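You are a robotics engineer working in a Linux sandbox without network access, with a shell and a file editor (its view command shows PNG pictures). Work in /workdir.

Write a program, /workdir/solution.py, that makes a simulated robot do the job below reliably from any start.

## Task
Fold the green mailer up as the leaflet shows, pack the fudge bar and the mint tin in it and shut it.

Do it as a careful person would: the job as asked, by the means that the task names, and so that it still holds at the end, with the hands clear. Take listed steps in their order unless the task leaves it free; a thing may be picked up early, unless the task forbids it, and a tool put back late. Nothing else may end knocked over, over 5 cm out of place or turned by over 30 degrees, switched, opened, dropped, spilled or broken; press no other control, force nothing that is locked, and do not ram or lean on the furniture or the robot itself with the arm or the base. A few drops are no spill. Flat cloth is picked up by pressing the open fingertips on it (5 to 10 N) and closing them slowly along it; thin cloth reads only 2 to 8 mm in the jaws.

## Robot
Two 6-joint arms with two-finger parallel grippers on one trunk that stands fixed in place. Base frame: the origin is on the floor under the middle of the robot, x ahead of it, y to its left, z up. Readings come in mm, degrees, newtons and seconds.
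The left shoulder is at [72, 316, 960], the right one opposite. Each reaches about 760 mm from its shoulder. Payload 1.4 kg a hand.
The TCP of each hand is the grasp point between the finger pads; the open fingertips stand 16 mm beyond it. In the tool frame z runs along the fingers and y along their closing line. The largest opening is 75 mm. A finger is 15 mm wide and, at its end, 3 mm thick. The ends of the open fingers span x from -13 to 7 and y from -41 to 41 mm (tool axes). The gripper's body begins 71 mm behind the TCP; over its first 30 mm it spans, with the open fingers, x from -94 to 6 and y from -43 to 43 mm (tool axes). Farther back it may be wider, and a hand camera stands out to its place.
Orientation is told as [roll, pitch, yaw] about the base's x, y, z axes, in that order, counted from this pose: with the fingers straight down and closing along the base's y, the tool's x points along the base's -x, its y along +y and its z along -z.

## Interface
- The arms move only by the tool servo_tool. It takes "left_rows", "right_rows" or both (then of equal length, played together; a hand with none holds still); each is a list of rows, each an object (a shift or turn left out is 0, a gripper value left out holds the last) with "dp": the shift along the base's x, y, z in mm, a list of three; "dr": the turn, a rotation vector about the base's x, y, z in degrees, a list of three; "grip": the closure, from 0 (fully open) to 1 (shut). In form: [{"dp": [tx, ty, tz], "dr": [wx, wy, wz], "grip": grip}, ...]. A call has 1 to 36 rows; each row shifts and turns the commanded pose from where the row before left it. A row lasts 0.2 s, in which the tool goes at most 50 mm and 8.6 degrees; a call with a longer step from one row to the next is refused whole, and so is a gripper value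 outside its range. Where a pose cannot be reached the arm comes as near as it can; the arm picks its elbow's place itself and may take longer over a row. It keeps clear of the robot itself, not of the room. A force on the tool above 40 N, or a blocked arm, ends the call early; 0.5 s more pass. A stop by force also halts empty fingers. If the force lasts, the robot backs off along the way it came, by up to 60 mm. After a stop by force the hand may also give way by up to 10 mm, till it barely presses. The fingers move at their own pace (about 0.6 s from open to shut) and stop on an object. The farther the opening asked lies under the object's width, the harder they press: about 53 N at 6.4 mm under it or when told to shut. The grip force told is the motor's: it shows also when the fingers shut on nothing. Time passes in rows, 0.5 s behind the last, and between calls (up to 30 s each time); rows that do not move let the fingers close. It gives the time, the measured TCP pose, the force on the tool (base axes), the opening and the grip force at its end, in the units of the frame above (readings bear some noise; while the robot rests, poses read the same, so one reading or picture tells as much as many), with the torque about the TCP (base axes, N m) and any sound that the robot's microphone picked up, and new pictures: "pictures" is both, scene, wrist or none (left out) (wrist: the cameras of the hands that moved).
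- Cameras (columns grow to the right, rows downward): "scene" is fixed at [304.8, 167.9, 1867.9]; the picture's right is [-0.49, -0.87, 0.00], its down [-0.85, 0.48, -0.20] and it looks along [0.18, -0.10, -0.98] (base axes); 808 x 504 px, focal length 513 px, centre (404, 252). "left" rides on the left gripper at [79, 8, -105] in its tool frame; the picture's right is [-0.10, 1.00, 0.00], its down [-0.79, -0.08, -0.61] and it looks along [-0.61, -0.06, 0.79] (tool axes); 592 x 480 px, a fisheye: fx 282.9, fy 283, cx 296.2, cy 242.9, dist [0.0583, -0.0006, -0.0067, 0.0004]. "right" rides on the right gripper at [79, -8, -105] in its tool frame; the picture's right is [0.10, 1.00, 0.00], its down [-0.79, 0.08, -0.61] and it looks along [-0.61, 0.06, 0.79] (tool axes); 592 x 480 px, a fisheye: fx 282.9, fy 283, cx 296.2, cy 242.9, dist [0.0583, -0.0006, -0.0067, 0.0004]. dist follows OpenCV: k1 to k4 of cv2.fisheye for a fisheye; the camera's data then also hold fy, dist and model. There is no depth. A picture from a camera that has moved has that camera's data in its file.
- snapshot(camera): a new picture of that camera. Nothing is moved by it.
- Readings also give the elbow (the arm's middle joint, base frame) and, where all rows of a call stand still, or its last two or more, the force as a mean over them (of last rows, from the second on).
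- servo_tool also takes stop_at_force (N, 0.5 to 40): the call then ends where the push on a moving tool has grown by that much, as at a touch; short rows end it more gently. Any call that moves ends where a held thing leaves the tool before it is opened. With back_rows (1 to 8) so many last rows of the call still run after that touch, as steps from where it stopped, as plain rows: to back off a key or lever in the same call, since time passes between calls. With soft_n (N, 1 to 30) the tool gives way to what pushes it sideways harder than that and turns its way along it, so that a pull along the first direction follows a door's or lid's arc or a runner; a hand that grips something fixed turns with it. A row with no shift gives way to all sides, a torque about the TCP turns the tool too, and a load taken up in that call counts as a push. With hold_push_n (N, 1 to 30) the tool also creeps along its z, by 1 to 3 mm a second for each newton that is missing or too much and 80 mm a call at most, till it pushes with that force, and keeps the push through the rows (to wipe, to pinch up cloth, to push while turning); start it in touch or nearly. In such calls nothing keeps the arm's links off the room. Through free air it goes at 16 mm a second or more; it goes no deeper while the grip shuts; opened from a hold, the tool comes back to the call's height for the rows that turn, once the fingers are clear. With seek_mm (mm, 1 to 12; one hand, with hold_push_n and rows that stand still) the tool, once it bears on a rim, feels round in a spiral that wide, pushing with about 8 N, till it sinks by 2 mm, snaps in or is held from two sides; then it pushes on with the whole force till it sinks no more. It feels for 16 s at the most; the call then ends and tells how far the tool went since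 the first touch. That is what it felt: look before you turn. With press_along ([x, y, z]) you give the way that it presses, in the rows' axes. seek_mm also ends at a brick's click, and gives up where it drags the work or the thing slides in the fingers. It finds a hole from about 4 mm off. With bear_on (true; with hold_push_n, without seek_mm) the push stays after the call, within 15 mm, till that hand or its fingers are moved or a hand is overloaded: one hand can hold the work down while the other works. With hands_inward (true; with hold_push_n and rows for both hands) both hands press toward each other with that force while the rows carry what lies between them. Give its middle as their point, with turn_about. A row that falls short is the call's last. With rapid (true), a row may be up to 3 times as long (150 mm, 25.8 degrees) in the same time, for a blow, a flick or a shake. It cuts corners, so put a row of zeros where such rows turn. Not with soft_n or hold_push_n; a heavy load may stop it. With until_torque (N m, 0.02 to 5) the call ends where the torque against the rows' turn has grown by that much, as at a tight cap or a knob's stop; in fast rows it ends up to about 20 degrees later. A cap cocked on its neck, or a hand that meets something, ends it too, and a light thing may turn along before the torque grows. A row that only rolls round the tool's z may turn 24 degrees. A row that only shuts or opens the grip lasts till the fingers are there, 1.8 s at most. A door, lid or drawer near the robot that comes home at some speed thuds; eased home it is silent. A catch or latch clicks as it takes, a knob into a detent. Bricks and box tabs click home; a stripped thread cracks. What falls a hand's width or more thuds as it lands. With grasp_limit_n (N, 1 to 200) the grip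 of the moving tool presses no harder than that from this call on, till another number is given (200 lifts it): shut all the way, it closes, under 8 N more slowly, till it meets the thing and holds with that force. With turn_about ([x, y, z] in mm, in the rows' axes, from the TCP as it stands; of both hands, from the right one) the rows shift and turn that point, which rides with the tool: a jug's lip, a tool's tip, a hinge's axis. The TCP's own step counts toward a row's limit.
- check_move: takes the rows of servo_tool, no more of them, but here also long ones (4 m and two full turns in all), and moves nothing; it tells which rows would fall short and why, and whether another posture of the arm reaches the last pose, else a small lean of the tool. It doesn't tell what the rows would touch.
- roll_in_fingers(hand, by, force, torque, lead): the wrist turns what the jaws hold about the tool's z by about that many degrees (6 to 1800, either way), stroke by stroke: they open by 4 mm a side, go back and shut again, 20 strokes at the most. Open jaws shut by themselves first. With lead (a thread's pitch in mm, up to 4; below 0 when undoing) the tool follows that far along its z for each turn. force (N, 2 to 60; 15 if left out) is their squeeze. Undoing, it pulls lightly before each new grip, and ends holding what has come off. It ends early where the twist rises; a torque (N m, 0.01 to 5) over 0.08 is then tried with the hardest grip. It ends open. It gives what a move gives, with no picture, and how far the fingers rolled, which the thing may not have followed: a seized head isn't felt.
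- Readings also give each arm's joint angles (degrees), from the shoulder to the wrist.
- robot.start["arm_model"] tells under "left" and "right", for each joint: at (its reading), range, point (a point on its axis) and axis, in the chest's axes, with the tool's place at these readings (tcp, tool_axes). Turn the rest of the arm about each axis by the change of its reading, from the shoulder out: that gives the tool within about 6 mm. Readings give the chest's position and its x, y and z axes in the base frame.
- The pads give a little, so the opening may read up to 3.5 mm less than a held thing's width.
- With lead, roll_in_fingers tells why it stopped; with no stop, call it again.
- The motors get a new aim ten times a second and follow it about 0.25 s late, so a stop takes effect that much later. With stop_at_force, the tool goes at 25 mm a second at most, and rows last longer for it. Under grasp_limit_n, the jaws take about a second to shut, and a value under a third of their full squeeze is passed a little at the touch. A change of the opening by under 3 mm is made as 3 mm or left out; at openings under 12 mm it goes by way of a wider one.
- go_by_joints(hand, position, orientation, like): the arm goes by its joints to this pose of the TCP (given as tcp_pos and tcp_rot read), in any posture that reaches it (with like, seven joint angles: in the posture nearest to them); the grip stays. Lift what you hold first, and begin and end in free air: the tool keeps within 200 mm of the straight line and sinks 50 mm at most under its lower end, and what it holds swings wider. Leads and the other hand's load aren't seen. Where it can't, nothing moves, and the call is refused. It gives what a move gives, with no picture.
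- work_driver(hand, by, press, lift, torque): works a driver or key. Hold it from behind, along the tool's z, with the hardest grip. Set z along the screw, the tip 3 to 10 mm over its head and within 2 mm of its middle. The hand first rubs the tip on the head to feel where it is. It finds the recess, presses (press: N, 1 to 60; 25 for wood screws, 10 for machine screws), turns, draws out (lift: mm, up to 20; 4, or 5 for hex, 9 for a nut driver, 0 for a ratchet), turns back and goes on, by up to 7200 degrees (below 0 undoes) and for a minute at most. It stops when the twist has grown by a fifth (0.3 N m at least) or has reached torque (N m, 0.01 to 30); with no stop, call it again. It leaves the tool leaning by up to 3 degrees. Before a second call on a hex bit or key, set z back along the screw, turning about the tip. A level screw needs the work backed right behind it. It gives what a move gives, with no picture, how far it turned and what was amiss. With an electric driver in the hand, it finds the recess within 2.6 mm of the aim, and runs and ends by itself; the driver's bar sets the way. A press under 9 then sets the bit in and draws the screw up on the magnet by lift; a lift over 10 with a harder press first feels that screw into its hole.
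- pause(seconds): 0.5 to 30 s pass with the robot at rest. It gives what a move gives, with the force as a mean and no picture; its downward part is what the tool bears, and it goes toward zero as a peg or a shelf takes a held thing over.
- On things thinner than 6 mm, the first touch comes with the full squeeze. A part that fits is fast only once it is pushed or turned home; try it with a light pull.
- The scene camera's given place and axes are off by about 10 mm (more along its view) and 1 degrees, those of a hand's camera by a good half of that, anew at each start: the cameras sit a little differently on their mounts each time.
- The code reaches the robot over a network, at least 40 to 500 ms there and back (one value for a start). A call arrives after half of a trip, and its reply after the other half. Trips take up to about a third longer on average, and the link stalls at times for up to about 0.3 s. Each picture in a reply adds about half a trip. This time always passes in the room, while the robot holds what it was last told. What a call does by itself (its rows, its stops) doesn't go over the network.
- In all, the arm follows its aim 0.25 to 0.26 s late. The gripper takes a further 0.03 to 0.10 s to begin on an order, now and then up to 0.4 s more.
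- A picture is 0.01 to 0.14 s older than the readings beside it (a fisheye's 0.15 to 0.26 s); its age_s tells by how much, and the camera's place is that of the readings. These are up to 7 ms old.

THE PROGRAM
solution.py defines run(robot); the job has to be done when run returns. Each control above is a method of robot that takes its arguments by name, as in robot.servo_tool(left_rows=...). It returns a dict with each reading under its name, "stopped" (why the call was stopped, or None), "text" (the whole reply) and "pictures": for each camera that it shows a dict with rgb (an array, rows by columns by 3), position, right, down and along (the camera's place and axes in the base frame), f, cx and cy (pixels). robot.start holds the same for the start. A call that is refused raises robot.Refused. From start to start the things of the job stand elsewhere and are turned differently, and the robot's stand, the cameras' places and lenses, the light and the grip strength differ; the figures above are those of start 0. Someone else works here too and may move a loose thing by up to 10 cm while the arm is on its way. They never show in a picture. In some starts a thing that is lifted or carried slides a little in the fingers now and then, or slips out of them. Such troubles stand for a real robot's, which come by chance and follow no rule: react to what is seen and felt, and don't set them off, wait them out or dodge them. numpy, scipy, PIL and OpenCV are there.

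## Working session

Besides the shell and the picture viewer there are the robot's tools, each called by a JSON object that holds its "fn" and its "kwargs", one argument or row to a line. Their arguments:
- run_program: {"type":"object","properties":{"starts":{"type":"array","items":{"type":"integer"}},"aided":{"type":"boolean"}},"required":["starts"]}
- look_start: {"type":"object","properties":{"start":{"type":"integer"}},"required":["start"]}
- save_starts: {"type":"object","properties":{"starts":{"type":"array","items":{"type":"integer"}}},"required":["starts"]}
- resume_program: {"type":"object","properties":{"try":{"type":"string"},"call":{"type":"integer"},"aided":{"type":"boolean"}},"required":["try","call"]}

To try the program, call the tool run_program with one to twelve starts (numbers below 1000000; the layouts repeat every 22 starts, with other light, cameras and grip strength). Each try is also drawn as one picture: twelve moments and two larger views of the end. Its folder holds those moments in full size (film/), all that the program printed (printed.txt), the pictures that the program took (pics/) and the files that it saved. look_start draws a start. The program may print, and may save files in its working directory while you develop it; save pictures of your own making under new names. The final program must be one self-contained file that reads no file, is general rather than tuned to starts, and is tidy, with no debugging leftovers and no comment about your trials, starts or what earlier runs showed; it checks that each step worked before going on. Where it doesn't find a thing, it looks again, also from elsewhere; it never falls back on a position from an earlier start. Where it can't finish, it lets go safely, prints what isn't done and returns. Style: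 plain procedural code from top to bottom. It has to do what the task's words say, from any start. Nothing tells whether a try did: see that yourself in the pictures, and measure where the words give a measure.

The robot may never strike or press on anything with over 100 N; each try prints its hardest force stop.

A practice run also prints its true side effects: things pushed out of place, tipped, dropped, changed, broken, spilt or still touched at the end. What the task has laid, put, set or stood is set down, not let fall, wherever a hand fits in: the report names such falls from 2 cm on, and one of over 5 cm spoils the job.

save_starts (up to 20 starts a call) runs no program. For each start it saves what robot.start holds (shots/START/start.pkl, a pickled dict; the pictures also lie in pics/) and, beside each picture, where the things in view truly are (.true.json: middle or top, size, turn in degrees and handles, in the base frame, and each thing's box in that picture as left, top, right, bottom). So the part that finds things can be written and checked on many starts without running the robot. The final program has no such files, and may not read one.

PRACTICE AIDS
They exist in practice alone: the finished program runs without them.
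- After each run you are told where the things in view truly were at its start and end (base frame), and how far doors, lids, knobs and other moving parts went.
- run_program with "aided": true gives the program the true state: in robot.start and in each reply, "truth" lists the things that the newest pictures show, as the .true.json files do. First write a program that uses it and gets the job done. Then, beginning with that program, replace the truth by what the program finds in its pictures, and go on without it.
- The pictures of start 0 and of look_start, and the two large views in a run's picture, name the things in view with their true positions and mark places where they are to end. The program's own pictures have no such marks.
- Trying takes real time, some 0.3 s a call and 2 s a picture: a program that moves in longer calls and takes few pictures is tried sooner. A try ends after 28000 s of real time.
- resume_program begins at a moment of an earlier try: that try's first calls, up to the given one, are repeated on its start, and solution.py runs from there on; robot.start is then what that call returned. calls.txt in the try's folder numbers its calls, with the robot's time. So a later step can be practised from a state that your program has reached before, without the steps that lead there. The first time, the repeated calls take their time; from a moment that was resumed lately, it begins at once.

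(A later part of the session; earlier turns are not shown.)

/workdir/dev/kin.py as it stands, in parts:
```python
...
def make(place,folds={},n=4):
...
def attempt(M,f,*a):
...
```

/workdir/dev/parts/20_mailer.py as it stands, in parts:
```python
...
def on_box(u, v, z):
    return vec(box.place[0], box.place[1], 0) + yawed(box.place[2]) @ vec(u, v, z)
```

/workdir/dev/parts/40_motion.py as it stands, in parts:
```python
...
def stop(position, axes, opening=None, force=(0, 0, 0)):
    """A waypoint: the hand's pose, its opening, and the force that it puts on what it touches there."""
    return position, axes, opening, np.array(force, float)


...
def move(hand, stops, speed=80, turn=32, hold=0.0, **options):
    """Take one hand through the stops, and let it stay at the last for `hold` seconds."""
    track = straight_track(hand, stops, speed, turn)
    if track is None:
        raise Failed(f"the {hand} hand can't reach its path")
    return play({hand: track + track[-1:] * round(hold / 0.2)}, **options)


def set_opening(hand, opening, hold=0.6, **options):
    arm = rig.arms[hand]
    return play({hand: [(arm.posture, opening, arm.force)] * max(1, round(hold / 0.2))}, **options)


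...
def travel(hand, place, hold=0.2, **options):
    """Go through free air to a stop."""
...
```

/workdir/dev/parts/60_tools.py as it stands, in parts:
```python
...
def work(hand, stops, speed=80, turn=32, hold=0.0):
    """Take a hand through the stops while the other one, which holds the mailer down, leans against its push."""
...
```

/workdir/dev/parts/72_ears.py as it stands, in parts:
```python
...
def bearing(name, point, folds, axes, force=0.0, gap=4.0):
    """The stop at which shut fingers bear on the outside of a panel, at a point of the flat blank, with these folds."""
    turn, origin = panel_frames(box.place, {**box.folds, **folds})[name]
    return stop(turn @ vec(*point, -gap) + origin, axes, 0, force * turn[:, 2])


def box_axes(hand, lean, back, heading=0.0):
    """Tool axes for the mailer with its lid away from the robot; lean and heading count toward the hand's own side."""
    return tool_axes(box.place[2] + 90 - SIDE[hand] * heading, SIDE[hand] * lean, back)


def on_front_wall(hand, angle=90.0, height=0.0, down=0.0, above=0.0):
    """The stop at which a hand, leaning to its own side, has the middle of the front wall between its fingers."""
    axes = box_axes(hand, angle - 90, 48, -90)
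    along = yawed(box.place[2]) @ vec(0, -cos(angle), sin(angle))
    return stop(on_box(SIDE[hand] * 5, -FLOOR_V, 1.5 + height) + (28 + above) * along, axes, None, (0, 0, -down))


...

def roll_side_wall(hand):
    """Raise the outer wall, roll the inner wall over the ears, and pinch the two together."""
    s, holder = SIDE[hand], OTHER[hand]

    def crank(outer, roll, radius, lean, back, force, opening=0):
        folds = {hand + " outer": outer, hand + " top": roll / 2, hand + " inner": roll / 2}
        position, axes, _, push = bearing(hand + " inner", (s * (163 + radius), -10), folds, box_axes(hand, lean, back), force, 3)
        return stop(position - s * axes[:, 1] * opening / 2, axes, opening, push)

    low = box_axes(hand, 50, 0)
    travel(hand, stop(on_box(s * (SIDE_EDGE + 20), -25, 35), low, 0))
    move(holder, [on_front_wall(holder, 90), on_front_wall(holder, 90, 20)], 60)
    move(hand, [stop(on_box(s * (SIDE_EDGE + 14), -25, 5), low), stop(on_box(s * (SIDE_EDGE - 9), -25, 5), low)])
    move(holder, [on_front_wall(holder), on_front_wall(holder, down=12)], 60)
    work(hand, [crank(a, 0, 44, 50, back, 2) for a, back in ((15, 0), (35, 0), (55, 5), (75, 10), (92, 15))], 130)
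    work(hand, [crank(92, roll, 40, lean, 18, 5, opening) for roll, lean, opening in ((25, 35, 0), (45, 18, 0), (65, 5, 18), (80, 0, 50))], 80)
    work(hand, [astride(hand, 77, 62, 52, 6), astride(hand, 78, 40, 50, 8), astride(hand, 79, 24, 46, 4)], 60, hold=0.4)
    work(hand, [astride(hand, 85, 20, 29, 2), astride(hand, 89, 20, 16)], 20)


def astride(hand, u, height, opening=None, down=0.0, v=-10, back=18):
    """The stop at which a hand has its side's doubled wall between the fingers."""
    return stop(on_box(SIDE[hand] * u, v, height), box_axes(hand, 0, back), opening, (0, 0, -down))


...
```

{"fn": "resume_program", "kwargs": {
  "try": "043_start4",
  "call": 163,
  "aided": true
}}

```text
start 4: the program ran to its end; ended at 509 s after 37 calls; force stops 0; side effects: favour front is still touched; favour left inner is still touched; favour lid is still touched; picture: runs/047_start4/film.png
truly, at the start (base frame, mm): green mailer middle [424.0, 114.0, 741.0], turned 94.0 degrees; fudge bar middle [496.0, 361.0, 749.0], turned 72.0 degrees; green mailer inside top [420.0, 114.0, 743.0], turned 94.0 degrees; mint tin middle [425.0, -365.0, 749.0], turned 31.0 degrees; chocolate mousse middle [300.0, -650.0, 769.0], turned -90.0 degrees; green mailer right inner wall middle [409.0, 308.0, 741.0], turned to 0.0 degrees (shut 90.0, open 0.0); green mailer right wall top middle [412.0, 274.0, 741.0], turned to 0.0 degrees (shut 90.0, open 0.0); green mailer right back ear middle [329.0, 223.0, 741.0], turned to 0.0 degrees (shut 90.0, open 0.0); green mailer right lid wing middle [241.0, 207.0, 741.0], turned to 0.0 degrees (shut 90.0, open 0.0); pistachio mousse middle [300.0, -725.0, 769.0], turned -90.0 degrees; green mailer right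 outer wall middle [414.0, 239.0, 741.0], turned to 0.0 degrees (shut 90.0, open 0.0); green mailer right front ear middle [502.0, 235.0, 741.0], turned to -0.0 degrees (shut 90.0, open 0.0); raspberry mousse middle [300.0, -800.0, 769.0], turned -90.0 degrees; red napkin middle [491.0, -750.0, 762.0], its own corners [[414.0, -772.0, 745.0], [484.0, -844.0, 741.0], [566.0, -836.0, 772.0], [409.0, -635.0, 744.0]], 18% lying open; green mailer lid middle [250.0, 102.0, 741.0], turned to -0.0 degrees (shut 90.0, open 0.0)
truly, at the end (base frame, mm): green mailer middle [421.0, 5.0, 742.0], turned -88.0 degrees; fudge bar middle [496.0, 361.0, 749.0], turned 72.0 degrees; green mailer inside top [425.0, 5.0, 743.0], turned -88.0 degrees; mint tin middle [425.0, -365.0, 749.0], turned 31.0 degrees; green mailer front wall middle [365.0, 3.0, 773.0], turned to 91.2 degrees (shut 90.0, open 0.0); green mailer left wall top middle [418.0, 104.0, 805.0], turned to 86.7 degrees (shut 90.0, open 0.0); green mailer left inner wall middle [419.0, 70.0, 805.0], turned to 11.2 degrees (shut 90.0, open 0.0); green mailer left outer wall middle [418.0, 103.0, 773.0], turned to 82.0 degrees (shut 90.0, open 0.0); green mailer left front ear middle [387.0, 91.0, 771.0], turned to 96.4 degrees (shut 90.0, open 0.0); green mailer left lid wing middle [478.0, 113.0, 860.0], turned to 0.1 degrees (shut 90.0, open 0.0); green mailer right inner wall middle [424.0, -81.0, 775.0], turned to 98.1 degrees (shut 90.0, open 0.0); green mailer right wall top middle [424.0, -85.0, 805.0], turned to 81.2 degrees (shut 90.0, open 0.0); green mailer right outer wall middle [425.0, -88.0, 773.0], turned to 89.6 degrees (shut 90.0, open 0.0); green mailer back wall middle [478.0, 7.0, 773.0], turned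 to 89.2 degrees (shut 90.0, open 0.0); green mailer lid middle [482.0, 7.0, 859.0], turned to -2.6 degrees (shut 90.0, open 0.0); green mailer tuck flap middle [486.0, 8.0, 942.0], turned to 1.1 degrees (shut 90.0, open 0.0)
truly, parts that move: green mailer right inner wall turns from 90 (shut) to 0 (open) degrees: 0 at the start, -0.3 to 110.3 on the way, 98.1 at the end; green mailer right wall top turns from 90 (shut) to 0 (open) degrees: 0 at the start, -0.4 to 97.8 on the way, 81.2 at the end; green mailer right back ear turns from 90 (shut) to 0 (open) degrees: 0 at the start, 0 to 89.8 on the way, 89.5 at the end; green mailer right lid wing turns from 90 (shut) to 0 (open) degrees: 0 at the start, -1.2 to 5.1 on the way, 1.3 at the end; green mailer right outer wall turns from 90 (shut) to 0 (open) degrees: 0 at the start, 0 to 90 on the way, 89.6 at the end; green mailer right front ear turns from 90 (shut) to 0 (open) degrees: -0 at the start, -0 to 94.1 on the way, 89.5 at the end; green mailer lid turns from 90 (shut) to 0 (open) degrees: -0 at the start, -2.6 to 3.3 on the way, -2.6 at the end; green mailer front wall turns from 90 (shut) to 0 (open) degrees: 89.6 at the start, 82.8 to 92.3 on the way, 91.2 at the end
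```

```bash
cd /workdir; d=$(ls -d runs/* | tail -1); echo $d; cat $d/log.txt
```

```text
runs/047_start4
164 roll_side_wall:1132 r @243,-23,38 e-2,2,3 F1,1,1 w0 
165 roll_side_wall:1133 l @-4,-59,48 e1,-2,-2 F0,1,-3 w3 box417,9,-88/z10,t8 B=88 F=83 
166 roll_side_wall:1134 r @222,-25,2 e6,0,-3 F4,2,-1 w0 box416,12,-88/z10,t6 ro=2 F=85 
167 roll_side_wall:1135 l @-8,-59,28 e-3,-2,-2 F-4,-2,13 w3 box416,12,-88/z1,t0 rt=2 F=91 
168 roll_side_wall:1136 r @90,-13,116 e-3,-3,1 F1,4,0 w0 l @-9,-59,27 e-4,-2,-2 F-5,-2,14 w3 box418,13,-87/z1,t0 ri=7 rt=7 ro=85 
169 roll_side_wall:1137 r @68,-17,75 e-5,-7,-5 F-1,0,2 w50 l @-8,-58,28 e-3,-1,-2 F-5,-3,16 w3 box418,13,-87 ri=13 rt=70 ro=88 
170 roll_side_wall:1138 r @74,-17,21 e-5,-7,-3 F0,-3,2 w46 l @-8,-59,27 e-3,-2,-2 F-4,-2,13 w3 ri=45 rt=98 rfe=91 
171 roll_side_wall:1139 r @81,-15,18 e-8,-5,-2 F-3,1,1 w23 l @-8,-58,27 e-3,-2,-2 F-4,-2,12 w3 ri=68 rt=94 rfe=90 
172 seat_tabs:1149 r @82,-15,18 e-7,-5,-2 F0,0,2 w20 ri=80 rt=86 
173 seat_tabs:1150 r @89,-17,21 e-1,-7,-11 F-0,-0,-4 w9 box418,11,-87/z1,t0 ri=110 rt=70 ro=90 B=86 
174 seat_tabs:1151 r @88,-6,21 e-2,-16,-9 F-1,0,-0 w9 box421,11,-86/z1,t0 ri=105 rt=75 
175 seat_tabs:1152 r @88,7,5 e-2,-15,-3 F2,-7,10 w9 box423,12,-86 ri=99 rt=81 F=89  heard: click, click
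176 seat_tabs:1153 r @89,3,-1 e-1,-19,-8 F2,-6,30 w9 box423,12,-86/z1,t0 
177 seat_tabs:1154 r @88,7,6 e-2,-13,-6 F-0,-3,1 w9 box423,12,-86 
178 seat_tabs:1155 r @86,11,8 e-4,-9,-4 F-0,-1,1 w36 box424,12,-86 
179 seat_tabs:1156 r @90,-23,92 e0,-3,-3 F1,0,-3 w36 box424,12,-86/z1,t0 
True
180 run:7 r @335,-157,189 e-0,-2,-1 F0,1,-0 w36 
181 release_front_wall:1085 l @-3,-54,30 e2,3,1 F0,0,-2 w3 box423,9,-87/z1,t0 
182 release_front_wall:1086 l @-5,-56,29 e0,1,-1 F-1,-0,0 w36 box423,9,-87 
183 release_front_wall:1087 l @-5,-58,91 e0,-1,-3 F-1,-0,-1 w36 
184 run:7 l @-320,-118,187 e3,-1,-3 F-0,-5,-2 w36 
== side call 184 t=468
185 grip_front_wall:1077 r @7,-60,91 e2,-2,1 F1,0,-0 w40 
186 grip_front_wall:1078 r @5,-56,32 e-0,1,3 F-0,1,1 w40 
187 grip_front_wall:1079 r @5,-58,31 e0,-1,1 F-1,0,-0 w2 box424,9,-87/z1,t0 B=88 
188 grip_front_wall:1080 r @7,-58,29 e2,-2,-1 F2,-4,14 w2 box424,9,-87 
189 roll_side_wall:1132 l @-244,-27,36 e1,-2,1 F0,2,-2 w0 box424,9,-87/z1,t0 
190 roll_side_wall:1133 r @8,-63,43 e3,-6,-6 F-1,-1,-2 w2 box418,6,-87/z11,t2 
191 roll_side_wall:1134 l @-219,-25,4 e-3,0,-1 F-3,3,-1 w0 
192 roll_side_wall:1135 r @8,-63,29 e3,-7,-0 F4,-2,14 w2 box419,6,-87 F=91 lo=2 
193 roll_side_wall:1136 l @-90,-11,116 e3,-1,1 F-2,2,2 w0 r @8,-62,29 e3,-5,-0 F4,-2,14 w2 box421,5,-88 li=6 lo=86 lt=7 
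194 roll_side_wall:1137 l @-67,-14,74 e6,-4,-5 F-0,-1,2 w50 r @8,-62,28 e3,-6,-1 F6,-6,15 w2 li=12 lo=87 lt=75 
195 roll_side_wall:1138 l @-76,-14,63 e3,-4,39 F-1,-6,25 w48 r @8,-62,28 e3,-6,-2 F4,-3,14 w2 lo=81 lt=92 lfe=96 
196 roll_side_wall:1139 l @-85,-10,64 e4,-0,44 F-1,-5,25 w22 r @8,-61,28 e3,-5,-1 F5,-4,13 w2 li=19 lo=83 lt=89 
197 seat_tabs:1149 l @-84,3,70 e0,0,0 F1,0,1 w0 box421,5,-88/z1,t0 li=11 lt=87 stopped in row 2 (left hand): the held thing left the tool; the commanded pose i
Traceback (most recent call last):
  File "solution.py", line 8, in run
    grip_front_wall('right'); roll_side_wall('left'); P(seat_tabs('left'))
                                                        ~~~~~~~~~^^^^^^^^
  File "main", line 1149, in seat_tabs
  File "main", line 372, in set_opening
  File "/workdir/dev/driver.py", line 38, in logged
    try: r=play(tracks,**k)
           ~~~~^^^^^^^^^^^^
  File "main", line 338, in play
main.Failed: a move was cut short: stopped in row 2 (left hand): the held thing left the tool; the commanded pose is now the measured one
```

```bash
cd /workdir; cat dev/kin.py dev/search.py; cat dev/sim.py | head -120
```

```text
"""kinematic dry run: reach, joint margin and guard clearance of stage functions"""
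import sys; sys.path.insert(0,'/workdir/dev')
import pickle,types,numpy as np
from driver import build
def make(place,folds={},n=4):
    M=build(); st=pickle.load(open(f'/workdir/shots/{n}/start.pkl','rb')); M.get_ready(types.SimpleNamespace(start=st)); M.rig.fixtures=np.zeros((0,3))
    M.box.place=np.array(place,float); M.box.folds.update(folds); M.rig.reply=dict(st); M.worst={}
    def play(tracks,**k):
        fr=sys._getframe(1)
        while fr.f_code.co_name in('move','travel','set_opening','rest','work','hold_down','let_up','move_both','lift_edge','swing','bear_down'): fr=fr.f_back
        for i in range(max(map(len,tracks.values()))):
            for h,t in tracks.items():
                a=M.rig.arms[h]; a.posture,a.opening,a.force=t[min(i,len(t)-1)]; a.aim=M.leaning_in(a,a.posture,a.force)
                M.rig.reply[h+'_joint angles']=np.insert(a.posture,2,0); M.rig.reply[h+'_width']=a.opening
            for h in tracks:
                a=M.rig.arms[h]; w=M.worst.setdefault(fr.f_code.co_name,[99,0,99,0])
                jm,sc=M.joint_margin(a,a.aim),M.self_clearance(h,a.aim,a.opening)
                if jm<w[0]: w[:2]=jm,'%s%d'%(h[0],np.argmin(np.minimum(a.aim-a.limits[:,0],a.limits[:,1]-a.aim))+1)
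                if sc<w[2]: w[2:]=sc,fr.f_lineno
        return ''
    M.play=play; M.locate=lambda *a,**k:None
    for h in M.HANDS: a=M.rig.arms[h]; a.aim=a.posture=M.posture(h,M.rest_pose(h))
    return M
def attempt(M,f,*a):
    M.worst={}
    try: f(*a)
    except M.Failed as e:
        tb=e.__traceback__; L=[]
        while tb: L.append(tb.tb_lineno); tb=tb.tb_next
        return 'FAIL%s'%L[1:3]
    return ' '.join('j%.0f%s/g%.0f'%(w[0],w[1],w[2]) for w in M.worst.values())
"""search tool orientations along a path: max-min clearance with smooth turning"""
import sys; sys.path.insert(0,'/workdir/dev')
from kin import *
import itertools
def pts(M,folds,skip=()):
    fr=M.panel_frames(M.box.place,{**M.box.folds,**folds}); P=np.vstack([np.vstack([M.PANELS[n].face,M.PANELS[n].rim])@R.T+t for n,(R,t) in fr.items() if n not in skip]); return P[P[:,2]>6]
def search(M,hand,steps,H=range(-90,91,15),L=range(-45,71,10),B=range(-40,66,10),cap=18,w=.04,opening=0,near=26):
    """steps: (tip position, obstacle points[, extra(axes)->score])"""
    G=list(itertools.product(H,L,B)); A=np.array([M.box_axes(hand,l,b,h) for h,l,b in G]); arm=M.rig.arms[hand]
    loc=(arm.centres+np.outer(arm.fingers*opening/2,arm.tool[:,1])-arm.tip)@arm.tool; k=(arm.links==5)&(loc[:,2]<-near); loc,rad=loc[k],arm.radii[k]; layers=[]
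    for p,obs,*ex in steps:
        c=[]
        for i,R in enumerate(A):
            b=p+loc@R.T; s=min((b[:,2]-rad).min()+4,M.least_distance(b,rad,obs,0),ex[0](R) if ex else 99)
            if s>-6: c.append((min(s,cap),i))
        c=sorted(c,reverse=True)[:500]; o=[]
        for s,i in c:
            j=M.posture(hand,(p,A[i]))
            if j is not None: o.append((min(s,M.joint_margin(arm,j),M.self_clearance(hand,j,opening)),i))
        layers.append(o)
    cost=np.array([3*(cap-s) for s,i in layers[0]]); bp=[]
    for a,b in zip(layers,layers[1:]):
        Ra,Rb=A[[i for _,i in a]],A[[i for _,i in b]]; d=np.degrees(np.arccos(np.clip((np.einsum('aij,bij->ab',Ra,Rb)-1)/2,-1,1)))
        T=cost[:,None]+w*d**2; bp.append(T.argmin(0)); cost=T.min(0)+[3*(cap-s) for s,i in b]
    i=cost.argmin(); out=[layers[-1][i]]
    for l,b in zip(layers[-2::-1],bp[::-1]): i=b[i]; out.insert(0,l[i])
    return [(G[i],round(s)) for s,i in out]
"""own mujoco stand-in for the robot (no pictures)"""
import sys,os,json,pickle,types,glob; sys.path.insert(0,'/workdir/dev')
import numpy as np, mujoco, cv2
from scipy.spatial.transform import Rotation as Rot
def build(extra=()):
    M=types.ModuleType('main'); exec(compile(''.join(open(f).read() for f in sorted(glob.glob('/workdir/dev/parts/*.py'))),'main','exec'),M.__dict__); return M
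f3=lambda v:' '.join('%.6g'%x for x in np.ravel(v))
def quat(R): x,y,z,w=Rot.from_matrix(R).as_quat(); return f3([w,x,y,z])
KP=np.array([80,80,80,40,15,15.]); KD=np.array([5,5,5,1.5,.6,.4]); FR=np.array([.35,.45,.35,.08,.06,.04])
class Sim:
    class Refused(Exception): pass
    def __init__(s,M,n=10,place=None,folds=None,items=None,mu=.7,mucard=.45,mutable=.5,k=1.,frac=.6,edge=200,seed=0):
        s.M=M; st=pickle.load(open(f'/workdir/shots/{n}/start.pkl','rb')); T={t['name']:t for t in json.load(open(f'/workdir/shots/{n}/pics/000_scene.true.json'))['things']}
        s.start=st; M.rig.robot=s; s.arm={h:M.load_arm(h) for h in M.HANDS}; s.frac=frac
        pl=lambda t:[*t['centre'][:2],t['yaw']]
        place=pl(T['green mailer']) if place is None else place
        items=items or {k_:pl(T[k_]) if k_ in T else [400,d,0] for k_,d in(('fudge bar',450),('mint tin',-450))}
        mesh=[];
        def mg(name,P,extra=''): mesh.append(f'<mesh name="{name}" vertex="{f3(np.array(P)/1e3)}"/>'); return f'<geom name="{name}" type="mesh" mesh="{name}" {extra}/>'
        def panel(nm):
            p=M.PANELS[nm]; o=p.outline; lo,hi=o.min(0),o.max(0); ar=cv2.contourArea(o[:,:2].astype(np.float32)); ex=f'mass="{ar*.5e-6}" friction="{mucard}" contype="1" conaffinity="1" rgba=".2 .6 .35 1"'
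            g=f'<geom name="{nm}" type="box" pos="{f3((lo+hi)/2e3)}" size="{f3((hi-lo)[:2]/2e3)} .0015" {ex}/>' if len(o)==4 else mg(nm,np.r_[o+[0,0,1.5],o-[0,0,1.5]],ex)
            if p.parent:
                L=np.ptp(o@p.axis); j=f'<joint name="{nm}" pos="{f3(p.pivot/1e3)}" axis="{f3(p.axis)}" range="-120 175" stiffness="{k*L*1.5e-3/13*57.3}" damping="{L*3e-5}" armature="4e-5" solreflimit=".004 1" solimplimit=".99 .999 .001"/>'
                hd=f'<body name="{nm}">'+j
            else: hd=f'<body name="{nm}" pos="{place[0]/1e3} {place[1]/1e3} 0" euler="0 0 {place[2]}"><freejoint name="floor"/>'
            return hd+g+''.join(panel(c) for c in M.PANELS if M.PANELS[c].parent==nm)+'</body>'
        def arm(h):
            a=s.arm[h]; x=''; ct='contype="2" conaffinity="1"'; tcp=a.tip-16*a.tool[:,2]; ms=[.5,1.4,1.,.4,.35,.6]
            for i in range(6):
                com=(a.points[i]+(a.points[i+1] if i<5 else tcp))/2e3
                x+=f'<body name="{h}{i}" gravcomp="1"><inertial pos="{f3(com)}" mass="{ms[i]}" diaginertia="{f3([ms[i]*.003]*3)}"/><joint name="{h}{i}" pos="{f3(a.points[i]/1e3)}" axis="{f3(a.axes[i])}" damping="{KD[i]}" armature="{.03 if i<3 else .003}" frictionloss="{FR[i]}" solimpfriction=".99 .999 .001"/>'
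                if i<5: x+=''.join(f'<geom name="{h[0]}link{i}_{j}" type="sphere" pos="{f3(c/1e3)}" size="{(r-8)/1e3}" {ct} rgba=".9 .9 .9 1"/>' for j,(c,l,r) in enumerate(zip(a.centres,a.links,a.radii)) if l==i)
            cy=-8*M.SIDE[h]; col=f'{ct} friction="{mu}" rgba="{".3 .3 .6" if h=="left" else ".6 .3 .3"} 1"'
            x+=f'<body name="{h}tool" gravcomp="1" pos="{f3(tcp/1e3)}" quat="{quat(a.tool)}"><inertial pos="-.04 0 -.08" mass=".1" diaginertia="1e-4 1e-4 1e-4"/>'
            x+=f'<geom name="{h[0]}plate" type="box" pos="-.047 0 -.071" size=".053 .048 .014" {col}/><geom name="{h[0]}motor" type="cylinder" pos="-.044 0 -.135" size=".031 .055" {col}/><geom name="{h[0]}mbox" type="box" pos="-.085 0 -.1" size=".016 .026 .016" {col}/>'
            x+=f'<geom name="{h[0]}bar" type="capsule" fromto="-.01 0 -.12 .075 {cy/1e3} -.12" size=".009" {col}/><geom name="{h[0]}cam" type="sphere" pos=".087 {cy/1e3} -.116" size=".018" {col}/>'
            for g in(-1,1):
                sec=[(16,-5,3,3),(0,-18,5,3),(-22,-40,12,4),(-35,-60,17,4),(-47,-94,21,8),(-57,-94,25,12)]; P=lambda z,x0,t,t2:[(6,0,z),(6,g*t,z),(x0,0,z),(x0,g*t2,z)]
                x+=f'<body name="{h}f{g}" gravcomp="1"><inertial pos="0 0 -.03" mass=".05" diaginertia="2e-5 2e-5 2e-5"/><joint name="{h}f{g}" type="slide" axis="0 {g} 0" range="0 .0375" damping="60" armature=".5"/>'
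                x+=''.join(mg(f'{h[0]}f{g:+d}_{j}',P(*sec[j])+P(*sec[j+1]),col+' condim="4"') for j in range(5))+'</body>'
            return x+'</body>'*7
        body=panel('floor')+arm('left')+arm('right')
        for nm,L in(('fudge bar',85),('mint tin',76)): p=items[nm]; body+=f'<body name="{nm}" pos="{p[0]/1e3} {p[1]/1e3} {.009+(p[3]/1e3 if len(p)>3 else 0)}" euler="0 0 {p[2]}"><freejoint name="{nm}"/><geom name="{nm}" type="box" size="{L/2e3} .024 .009" mass=".05" contype="1" conaffinity="1" rgba="{".8 .1 .1" if L>80 else "1 1 1"} 1"/></body>'
        eq=''.join(f'<joint joint1="{h}f1" joint2="{h}f-1" solref=".004 1" solimp=".99 .999 .001"/>' for h in M.HANDS)
        ex=''.join(f'<exclude body1="{h} outer" body2="{h} inner"/><exclude body1="floor" body2="{h} inner"/>' for h in M.HANDS)
        act=''.join(''.join(f'<position joint="{h}{i}" kp="{KP[i]}"/>' for i in range(6))+f'<position joint="{h}f1" kp="16000" forcerange="-90 90"/>' for h in M.HANDS)
        s.m=m=mujoco.MjModel.from_xml_string(f'<mujoco><option timestep=".002" cone="elliptic" impratio="10" integrator="implicitfast"><flag multiccd="enable"/></option><default><geom solref=".004 1" solimp=".98 .999 .0005"/></default><asset>{"".join(mesh)}</asset><worldbody><geom name="table" type="box" pos="{edge/1e3+.35} 0 -.02" size=".35 .7 .02" friction="{mutable}" rgba=".85 .7 .45 1"/>{body}</worldbody><equality>{eq}</equality><contact>{ex}</contact><actuator>{act}</actuator></mujoco>')
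        s.d=d=mujoco.MjData(m); s.names=[n_ for n_ in M.PANELS if n_!='floor']; s.adr=np.array([m.joint(n_).qposadr[0] for n_ in s.names]); s.jid=np.array([m.joint(n_).id for n_ in s.names])
        s.ja={h:m.joint(h+'0').qposadr[0] for h in M.HANDS}; s.cmd={h:s.arm[h].zero.copy() for h in M.HANDS}; s.open={h:75. for h in M.HANDS}; s.gc=dict(s.open); s.lock=set(); s.t=0
        for i,h in enumerate(M.HANDS): d.qpos[s.ja[h]+6:s.ja[h]+8]=.0375; d.ctrl[7*i+6]=.0375
        s.k0=m.jnt_stiffness[s.jid].copy(); s.top=np.zeros(len(s.names))
        for n_,a in (folds or {}).items():
            if n_!='floor' and a>2: i=s.adr[s.names.index(n_)]; d.qpos[i]=m.qpos_spring[i]=np.radians(a); s.top[s.names.index(n_)]=max(a/.58,a+18)
        s.peak=np.zeros(len(s.names)); s.touch={}; s.frames=[]; s.sound=''; s.film=None; s.step(s.cmd,s.cmd,.4); s.start=dict(st,**s.reply())
    def step(s,a,b,T):
        m,d,M=s.m,s.d,s.M; n=round(T/.02)
        for j in range(n):
            for i,h in enumerate(M.HANDS):
                d.ctrl[7*i:7*i+6]=np.radians(a[h]+(b[h]-a[h])*(j+1)/n-s.arm[h].zero)
                s.gc[h]+=np.clip((s.open[h] if s.open[h]>0 else -8)-s.gc[h],-2.5,2.5); d.ctrl[7*i+6]=s.gc[h]/2e3
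            mujoco.mj_step(m,d,10); q=np.degrees(d.qpos[s.adr]); r=np.degrees(m.qpos_spring[s.adr])
            s.top=np.maximum(s.top,q); r=np.maximum(r,.42*(q-14)); r+=np.maximum(0,np.minimum(s.frac*q,q-14)-r)*.02/1.2; r-=np.maximum(0,r-q-9)*.02/1.2; m.jnt_stiffness[s.jid]=s.k0*13*np.maximum(1,s.top/13)**.15/np.maximum(13,.42*s.top+7)
            for h in M.HANDS:
                i=[s.names.index(f'{h} {x}') for x in('outer','top','inner')]
                if h not in s.lock and q[i[0]]>80:
                    R=d.body('floor').xmat.reshape(3,3); bi=d.body(h+' inner'); e=R.T@(bi.xpos+bi.xmat.reshape(3,3)@[M.SIDE[h]*.225,0,.0015]-d.body('floor').xpos)*1e3
                    if abs(e[0])>85 and e[2]<8: s.lock.add(h); s.sound+=' sound: a click'
                if h in s.lock: r[i]=90; m.jnt_stiffness[s.jid[i]]=3
            m.qpos_spring[s.adr]=np.radians(r); s.peak=np.maximum(s.peak,q)
            if j%2==0:
                f=np.zeros(6)
                for ci,(g1,g2) in enumerate(d.contact.geom):
                    if s.inner and m.geom_contype[g1]==m.geom_contype[g2]==1 and 'table' not in(m.geom(g1).name,m.geom(g2).name):
                        mujoco.mj_contactForce(m,d,ci,f); key=short(m.geom(g1).name)+'~'+short(m.geom(g2).name); s.touch[key]=max(s.touch.get(key,0),f[0])
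                    if (m.geom_contype[g1]==2)!=(m.geom_contype[g2]==2):
                        if m.geom_contype[g2]==2: g1,g2=g2,g1
                        mujoco.mj_contactForce(m,d,ci,f); key=m.geom(g1).name+'>'+short(m.geom(g2).name); s.touch[key]=max(s.touch.get(key,0),f[0])
        s.t+=T
    def q(s,h): return s.arm[h].zero+np.degrees(s.d.qpos[s.ja[h]:s.ja[h]+6])
    def servo_tool(s,left_rows=None,right_rows=None,grasp_limit_n=None,**k):
        M=s.M; rows={h:r for h,r in (('left',left_rows),('right',right_rows)) if r}; s.sound=''; s.guard=99
        for h in rows:
            if grasp_limit_n: s.m.actuator_forcerange[7*M.HANDS.index(h)+6]=[-2*min(45,grasp_limit_n),90]
        for i in range(len(next(iter(rows.values())))):
            old=dict(s.cmd)
            for h,R in rows.items():
                row=R[i]; assert np.linalg.norm(row['dp'])<=50 and np.linalg.norm(row['dr'])<=8.6,row
                p,Q=M.model_pose(s.arm[h],s.cmd[h]); Q2=M.rotation(row['dr'])@Q
                s.cmd[h]=M.solve_joints(s.arm[h],(p+row['dp']+16*(Q2[:,2]-Q[:,2]),Q2),s.cmd[h]) if np.abs(row['dp']+row['dr']).max()>1e-6 else s.cmd[h]
                if s.cmd[h] is None: s.cmd[h]=old[h]; s.sound+=' LIMIT'
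                if 'grip' in row: s.open[h]=75*(1-row['grip'])
            s.step(old,s.cmd,.2)
            for h in rows: s.guard=min(s.guard,M.self_clearance(h,s.cmd[h],s.open[h],s.cmd[M.OTHER[h]]))
            if s.film and s.film[0]<=s.t<=s.film[1] and round(s.t/.2)%s.film[2]==0: s.shot()
        s.step(s.cmd,s.cmd,.6); return s.reply()
    def pause(s,seconds): s.step(s.cmd,s.cmd,seconds); return s.reply()
    def snapshot(s,camera): return s.reply()
    def place(s,nm='floor'):
        b=s.d.body(nm); R=b.xmat.reshape(3,3); return np.array([*b.xpos[:2]*1e3,np.degrees(np.arctan2(R[1,0],R[0,0]))]),b.xpos[2]*1e3,np.degrees(np.arccos(min(1,R[2,2])))
    def folds(s): return dict(zip(s.names,np.degrees(s.d.qpos[s.adr])))
    def reply(s):
        r={'stopped':None,'text':s.sound,'pictures':{},'t':s.t}
        for h in s.M.HANDS:
            q=s.q(h); r[h+'_joint angles']=np.insert(q,2,0); r[h+'_width']=s.d.qpos[s.ja[h]+6]*2e3; r[h+'_wrist_force']=np.zeros(3)
        return r
    def shot(s,views=None,W=330,H=260):
        m,d=s.m,s.d; (x,y,yaw),_,_=s.place(); out=[]
        for (az,el,dist,*c) in views or s.views:
            Y=s.M.yawed(yaw); c=np.array([x,y,0])+Y@(c or [0,0,60]); f=-Y@s.M.yawed(az)@[np.cos(np.radians(el)),0,np.sin(np.radians(el))]; r=np.cross(f,[0,0,1]); r/=np.linalg.norm(r); dn=np.cross(f,r)
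            u,v=np.meshgrid(np.arange(W)-W/2,np.arange(H)-H/2); V=f+(u[...,None]*r+v[...,None]*dn)/(W*1.5); V/=np.linalg.norm(V,axis=-1,keepdims=True)
            gid=np.zeros(W*H,np.int32); dd=np.zeros(W*H); nn=np.zeros(W*H*3); mujoco.mj_multiRay(m,d,(c-f*dist)/1e3,V.ravel(),None,1,-1,gid,dd,nn,W*H,3.)
            L=np.array([.3,.5,.81]); im=m.geom_rgba[gid,:3]*(.62+.38*nn.reshape(-1,3)@L)[:,None]; im[gid<0]=.85; im=im.reshape(H,W,3); g=m.geom_bodyid[gid].reshape(H,W)
            im[1:,1:][(g[1:,1:]!=g[:-1,1:])|(g[1:,1:]!=g[1:,:-1])]*=.4; im=(im[...,::-1]*255).astype(np.uint8).copy(); cv2.putText(im,'%.1f'%s.t,(3,14),0,.45,(0,0,0)); out.append(im)
        s.frames+=out
    views=[(-60,25,620)]; inner=False
    def save(s,fn='/tmp/s.png',cols=4):
        F=s.frames+[s.frames[0]*0]*(-len(s.frames)%cols); cv2.imwrite(fn,np.vstack([np.hstack(F[i:i+cols]) for i in range(0,len(F),cols)]))
def short(n): return {'floor':'floor','table':'table','front':'F','back':'B','lid':'L','tuck':'T'}.get(n) or ''.join(w[0] for w in n.split())
def setup(M,S,noise=0,verbose=True,seed=0,shots=False):
```

```bash
cd /workdir; python3 - <<'E'
s=open('dev/parts/72_ears.py').read()
i=s.index('def roll_side_wall(hand):')
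s=s[:i]+'''def astride(hand, u, height, opening=None, down=0.0, v=12):
    """The stop at which a hand has its side's doubled wall between the fingers."""
    return stop(on_box(SIDE[hand] * u, v, height), box_axes(hand, 0, 42), opening, (0, 0, -down))


def roll_side_wall(hand):
    """Raise the outer wall, and roll the inner wall over the ears and down into the mailer."""
    s, holder = SIDE[hand], OTHER[hand]

    def crank(outer, roll, radius, v, lean, back, force, opening=0):
        folds = {hand + " outer": outer, hand + " top": roll / 2, hand + " inner": roll / 2}
        position, axes, _, push = bearing(hand + " inner", (s * (163 + radius), v), folds, box_axes(hand, lean, back), force, 3)
        return stop(position - s * axes[:, 1] * opening / 2, axes, opening, push)

    low = box_axes(hand, 50, 0)
    travel(hand, stop(on_box(s * (SIDE_EDGE + 20), -25, 35), low, 0))
    move(holder, [on_front_wall(holder, 90), on_front_wall(holder, 90, 20)], 60)
    move(hand, [stop(on_box(s * (SIDE_EDGE + 14), -25, 5), low), stop(on_box(s * (SIDE_EDGE - 9), -25, 5), low)])
    move(holder, [on_front_wall(holder), on_front_wall(holder, down=12)], 60)
    work(hand, [crank(a, 0, 44, v, 50, back, 2) for a, v, back in ((15, -15, 0), (35, -8, 8), (55, 0, 18), (75, 6, 28), (92, 10, 36))], 130)
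    work(hand, [crank(92, roll, 40, 12, lean, 42, 5, opening) for roll, lean, opening in ((25, 35, 0), (45, 18, 0), (65, 5, 30), (80, 0, 66))], 80)
    work(hand, [astride(hand, 85, 62, 66, 6), astride(hand, 85, 42, 58, 8), astride(hand, 85, 24, 46, 4)], 60, hold=0.4)
    work(hand, [astride(hand, 87, 20, 32, 2), astride(hand, 90, 20, 16)], 20)


def seat_tabs(hand):
    """Pinch the doubled wall, rising so that its tabs ride over the floor; then press it home with the palm."""
    heard = set_opening(hand, 0, 0.4, grasp_limit_n=20)
    heard += move(hand, [astride(hand, 90, 32)], 20, hold=0.4)
    heard += move(hand, [astride(hand, 90, 7, down=7, v=24)], 30, grasp_limit_n=6)
    heard += move(hand, [astride(hand, 90, 8, down=22, v=24)], 40, hold=0.8)
    move(hand, [astride(hand, 90, 12, v=20)], 60)
    set_opening(hand, 36)
    move(hand, [astride(hand, 90, 30), astride(hand, 90, 95, v=-15)], 120)
    return "click" in heard


'''
open('dev/parts/72_ears.py','w').write(s)
E
cat > /tmp/k.py <<'E'
import sys; sys.path.insert(0,'/workdir/dev')
from kin import *
for X in(385,400,420):
  for hand in('right','left'):
    M=make((X,0,-90),{'front':90,'back':90,'left front ear':90,'right front ear':90,'left back ear':90,'right back ear':90})
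    print(X,hand,attempt(M,M.grip_front_wall,M.OTHER[hand]),'|',attempt(M,M.roll_side_wall,hand),M.worst,'|',attempt(M,M.seat_tabs,hand))
E
python3 /tmp/k.py
```

```text
385 right j25l4/g94 | j24r4/g26 {'roll_side_wall': [np.float64(23.650019417940868), 'r4', np.float64(26.035361743400564), 1142]} | j41r3/g34
385 left j25r4/g94 | j24l4/g26 {'roll_side_wall': [np.float64(23.650600552909495), 'l4', np.float64(26.029443730771604), 1142]} | j41l3/g34
400 right j25l4/g99 | j23r4/g26 {'roll_side_wall': [np.float64(23.41160241624746), 'r4', np.float64(25.92529012328395), 1142]} | j44r3/g34
400 left j25r4/g99 | j23l4/g26 {'roll_side_wall': [np.float64(23.412138167055033), 'l4', np.float64(25.918939592083404), 1142]} | j44l3/g34
420 right j24l4/g99 | j23r4/g26 {'roll_side_wall': [np.float64(23.063986584042496), 'r4', np.float64(25.827700806406526), 1142]} | j48r3/g34
420 left j24r4/g99 | j23l4/g26 {'roll_side_wall': [np.float64(23.064426179783638), 'l4', np.float64(25.82079714527142), 1142]} | j48l3/g34
```

{"fn": "resume_program", "kwargs": {
  "try": "043_start4",
  "call": 163,
  "aided": true
}}

```text
start 4: the program ran to its end; ended at 530 s after 47 calls; force stops 0; side effects: none; picture: runs/048_start4/film.png
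truly, at the start (base frame, mm): green mailer middle [424.0, 114.0, 741.0], turned 94.0 degrees; fudge bar middle [496.0, 361.0, 749.0], turned 72.0 degrees; green mailer inside top [420.0, 114.0, 743.0], turned 94.0 degrees; mint tin middle [425.0, -365.0, 749.0], turned 31.0 degrees; chocolate mousse middle [300.0, -650.0, 769.0], turned -90.0 degrees; green mailer right inner wall middle [409.0, 308.0, 741.0], turned to 0.0 degrees (shut 90.0, open 0.0); green mailer right wall top middle [412.0, 274.0, 741.0], turned to 0.0 degrees (shut 90.0, open 0.0); green mailer right back ear middle [329.0, 223.0, 741.0], turned to 0.0 degrees (shut 90.0, open 0.0); green mailer right lid wing middle [241.0, 207.0, 741.0], turned to 0.0 degrees (shut 90.0, open 0.0); pistachio mousse middle [300.0, -725.0, 769.0], turned -90.0 degrees; green mailer right outer wall middle [414.0, 239.0, 741.0], turned to 0.0 degrees (shut 90.0, open 0.0); green mailer right front ear middle [502.0, 235.0, 741.0], turned to -0.0 degrees (shut 90.0, open 0.0); raspberry mousse middle [300.0, -800.0, 769.0], turned -90.0 degrees; red napkin middle [491.0, -750.0, 762.0], its own corners [[414.0, -772.0, 745.0], [484.0, -844.0, 741.0], [566.0, -836.0, 772.0], [409.0, -635.0, 744.0]], 18% lying open; green mailer lid middle [250.0, 102.0, 741.0], turned to -0.0 degrees (shut 90.0, open 0.0)
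truly, at the end (base frame, mm): green mailer middle [428.0, 8.0, 741.0], turned -87.0 degrees; fudge bar middle [496.0, 361.0, 749.0], turned 72.0 degrees; green mailer inside top [432.0, 8.0, 743.0], turned -87.0 degrees; mint tin middle [425.0, -365.0, 749.0], turned 31.0 degrees; green mailer left lid wing middle [481.0, 116.0, 860.0], turned to 0.1 degrees (shut 90.0, open 0.0); green mailer left wall top middle [424.0, 98.0, 805.0], turned to 81.2 degrees (shut 90.0, open 0.0); green mailer left outer wall middle [424.0, 102.0, 773.0], turned to 89.6 degrees (shut 90.0, open 0.0); green mailer left inner wall middle [424.0, 95.0, 775.0], turned to 98.1 degrees (shut 90.0, open 0.0); green mailer right wall top middle [432.0, -82.0, 805.0], turned to 79.3 degrees (shut 90.0, open 0.0); green mailer right lid wing middle [489.0, -94.0, 860.0], turned to 1.2 degrees (shut 90.0, open 0.0); green mailer right outer wall middle [432.0, -85.0, 773.0], turned to 89.7 degrees (shut 90.0, open 0.0); green mailer right inner wall middle [432.0, -78.0, 775.0], turned to 100.0 degrees (shut 90.0, open 0.0); chocolate mousse middle [300.0, -650.0, 769.0], turned -90.0 degrees; green mailer tuck flap middle [485.0, 11.0, 942.0], turned to 1.1 degrees (shut 90.0, open 0.0); green mailer front wall middle [372.0, 6.0, 773.0], turned to 90.1 degrees (shut 90.0, open 0.0); green mailer lid middle [485.0, 11.0, 859.0], turned to 0.5 degrees (shut 90.0, open 0.0)
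truly, parts that move: green mailer right inner wall turns from 90 (shut) to 0 (open) degrees: 0 at the start, -0.2 to 108.7 on the way, 100 at the end; green mailer right wall top turns from 90 (shut) to 0 (open) degrees: 0 at the start, -0.3 to 91.2 on the way, 79.3 at the end; green mailer right back ear turns from 90 (shut) to 0 (open) degrees: 0 at the start, 0 to 89.8 on the way, 89.5 at the end; green mailer right lid wing turns from 90 (shut) to 0 (open) degrees: 0 at the start, 0 to 1.3 on the way, 1.2 at the end; green mailer right outer wall turns from 90 (shut) to 0 (open) degrees: 0 at the start, 0 to 90.3 on the way, 89.7 at the end; green mailer right front ear turns from 90 (shut) to 0 (open) degrees: -0 at the start, -0 to 94.1 on the way, 89.5 at the end; green mailer lid turns from 90 (shut) to 0 (open) degrees: -0 at the start, -0 to 1.4 on the way, 0.5 at the end; green mailer front wall turns from 90 (shut) to 0 (open) degrees: 90.3 at the start, 82.8 to 91.1 on the way, 90.1 at the end
```

```bash
cd /workdir; d=$(ls -d runs/* | tail -1); echo $d; cat $d/log.txt
```

```text
runs/048_start4
164 roll_side_wall:1137 r @243,-23,38 e-2,2,3 F1,1,1 w0 
165 roll_side_wall:1138 l @-4,-58,48 e1,-2,-2 F-1,-1,-2 w3 box416,9,-88/z10,t8 B=88 F=83 
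166 roll_side_wall:1139 r @222,-25,2 e6,-0,-3 F4,-2,0 w0 box416,12,-88/z10,t7 ro=2 
167 roll_side_wall:1140 l @-8,-59,28 e-3,-2,-2 F-5,-2,15 w3 box416,12,-87/z1,t0 ri=2 rt=2 F=91 
168 roll_side_wall:1141 r @90,7,115 e-3,-3,-0 F2,2,-1 w0 l @-8,-59,28 e-3,-2,-2 F-6,-2,14 w3 box418,13,-87/z1,t0 ri=6 rt=7 ro=86 
169 roll_side_wall:1142 r @73,5,73 e-7,-7,-6 F-1,2,1 w66 l @-8,-58,27 e-3,-2,-2 F-5,-3,13 w3 box418,13,-87 ri=13 rt=78 ro=84 
170 roll_side_wall:1143 r @77,8,21 e-8,-4,-3 F-1,1,1 w46 l @-8,-58,27 e-3,-2,-2 F-3,-1,14 w3 ri=64 rt=85 ro=88 rfe=89 
171 roll_side_wall:1144 r @80,9,21 e-10,-3,1 F-5,2,0 w23 l @-8,-58,27 e-3,-2,-2 F-3,-1,12 w3 ri=72 rt=91 
172 seat_tabs:1149 r @84,9,21 e-6,-3,1 F2,-5,3 w16 ri=96 rt=75 ro=90 
173 seat_tabs:1150 r @89,6,21 e-1,-6,-11 F-1,1,-5 w9 box417,10,-88/z1,t0 ri=109 rt=71 
174 seat_tabs:1151 r @87,19,19 e-3,-5,12 F4,-12,18 w9 box425,12,-85 F=89 
175 seat_tabs:1152 r @88,16,11 e-2,-8,3 F4,-12,30 w9 ri=100 rt=80  heard: click, click
176 seat_tabs:1153 r @87,21,18 e-3,1,6 F-2,-0,1 w9 
177 seat_tabs:1154 r @87,20,17 e-3,0,5 F0,-2,1 w36 box425,12,-85/z1,t0 
178 seat_tabs:1155 r @89,-16,95 e-1,-1,-0 F1,1,-1 w36 
True
179 run:7 r @335,-157,189 e-1,-2,-1 F-2,-2,-2 w36 
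180 release_front_wall:1085 l @-4,-52,30 e1,4,1 F0,-0,-1 w3 box424,10,-87/z1,t0 
181 release_front_wall:1086 l @-4,-55,29 e1,2,-0 F-1,-1,0 w36 box424,10,-87 
182 release_front_wall:1087 l @-6,-57,90 e-1,-1,-5 F2,2,-2 w36 
183 run:7 l @-320,-119,187 e3,-1,-3 F1,-5,-2 w36 
== side call 183 t=466
184 grip_front_wall:1077 r @7,-60,90 e2,-2,1 F0,-1,0 w40 
185 grip_front_wall:1078 r @5,-57,33 e-0,-0,3 F0,1,0 w40 
186 grip_front_wall:1079 r @4,-58,32 e-1,-1,2 F-0,1,-1 w2 box426,10,-87/z1,t0 
187 grip_front_wall:1080 r @7,-58,29 e2,-1,-0 F4,-3,12 w2 box426,10,-87 
188 roll_side_wall:1137 l @-242,-28,35 e3,-3,0 F1,0,-0 w0 
189 roll_side_wall:1138 r @8,-63,45 e3,-6,-5 F1,1,-3 w2 box420,6,-87/z12,t2 
190 roll_side_wall:1139 l @-218,-25,4 e-2,0,-1 F-2,2,0 w0 
191 roll_side_wall:1140 r @8,-63,29 e3,-6,-0 F4,-5,12 w2 box421,7,-87 F=91 lo=3 lt=2 
192 roll_side_wall:1141 l @-90,8,115 e4,-2,-1 F-2,1,2 w0 r @8,-62,29 e3,-6,-0 F4,-3,12 w2 box422,6,-87 li=6 lo=87 lt=7 
193 roll_side_wall:1142 l @-75,8,72 e5,-4,-7 F-2,-2,3 w66 r @7,-61,30 e2,-5,0 F4,-4,14 w2 li=12 lo=83 lt=85 
194 roll_side_wall:1143 l @-80,7,19 e5,-5,-5 F-0,-1,0 w46 r @8,-61,29 e3,-5,-0 F4,-1,14 w2 li=60 lbe=91 lo=89 lt=93 lfe=93 
195 roll_side_wall:1144 l @-80,9,18 e10,-3,-2 F-2,-4,4 w24 r @8,-61,29 e3,-5,-0 F2,-1,12 w2 li=77 lt=87 lfe=90 
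196 seat_tabs:1149 l @-87,9,18 e3,-3,-2 F-1,-1,2 w9 box423,6,-88 li=107 lbe=90 lt=73 
197 seat_tabs:1150 l @-89,7,19 e1,-5,-13 F0,2,-6 w9 box422,8,-87/z1,t0 
198 seat_tabs:1151 l @-87,16,16 e3,-8,9 F-3,-10,20 w9 box428,7,-89 
199 seat_tabs:1152 l @-89,13,7 e1,-11,-1 F-2,-8,32 w9 li=99 lt=81  heard: click, click
200 seat_tabs:1153 l @-87,18,15 e3,-2,3 F-0,-3,4 w9 
201 seat_tabs:1154 l @-87,18,15 e3,-2,3 F0,-2,1 w36 box428,7,-89/z1,t0 
202 seat_tabs:1155 l @-89,-15,92 e1,0,-3 F1,3,-1 w36 
True
203 run:9 l @-319,-119,188 e3,-1,-2 F1,-4,-2 w36 
204 release_front_wall:1085 r @5,-56,32 e-0,0,2 F1,-0,-1 w2 box428,8,-88/z1,t0 
205 release_front_wall:1086 r @5,-57,31 e0,-1,1 F1,-1,0 w36 box428,8,-87 
206 release_front_wall:1087 r @5,-58,93 e0,-2,-2 F1,-1,-1 w36 
207 run:9 r @336,-168,190 e-1,-1,-0 F-2,-2,-2 w36 
== sides call 207 t=528
{'right inner': 100.0, 'right top': 79.3, 'right back ear': 89.5, 'right wing': 1.2, 'right outer': 89.7, 'right front ear': 89.5, 'lid': 0.5, 'back': 89.3, 'tuck': 1.1, 'front': 90.1, 'left inner': 98.1, 'left back ear': 89.6, 'left wing': 0.1, 'left outer': 89.6, 'left top': 81.2, 'left front ear': 89.8}
```

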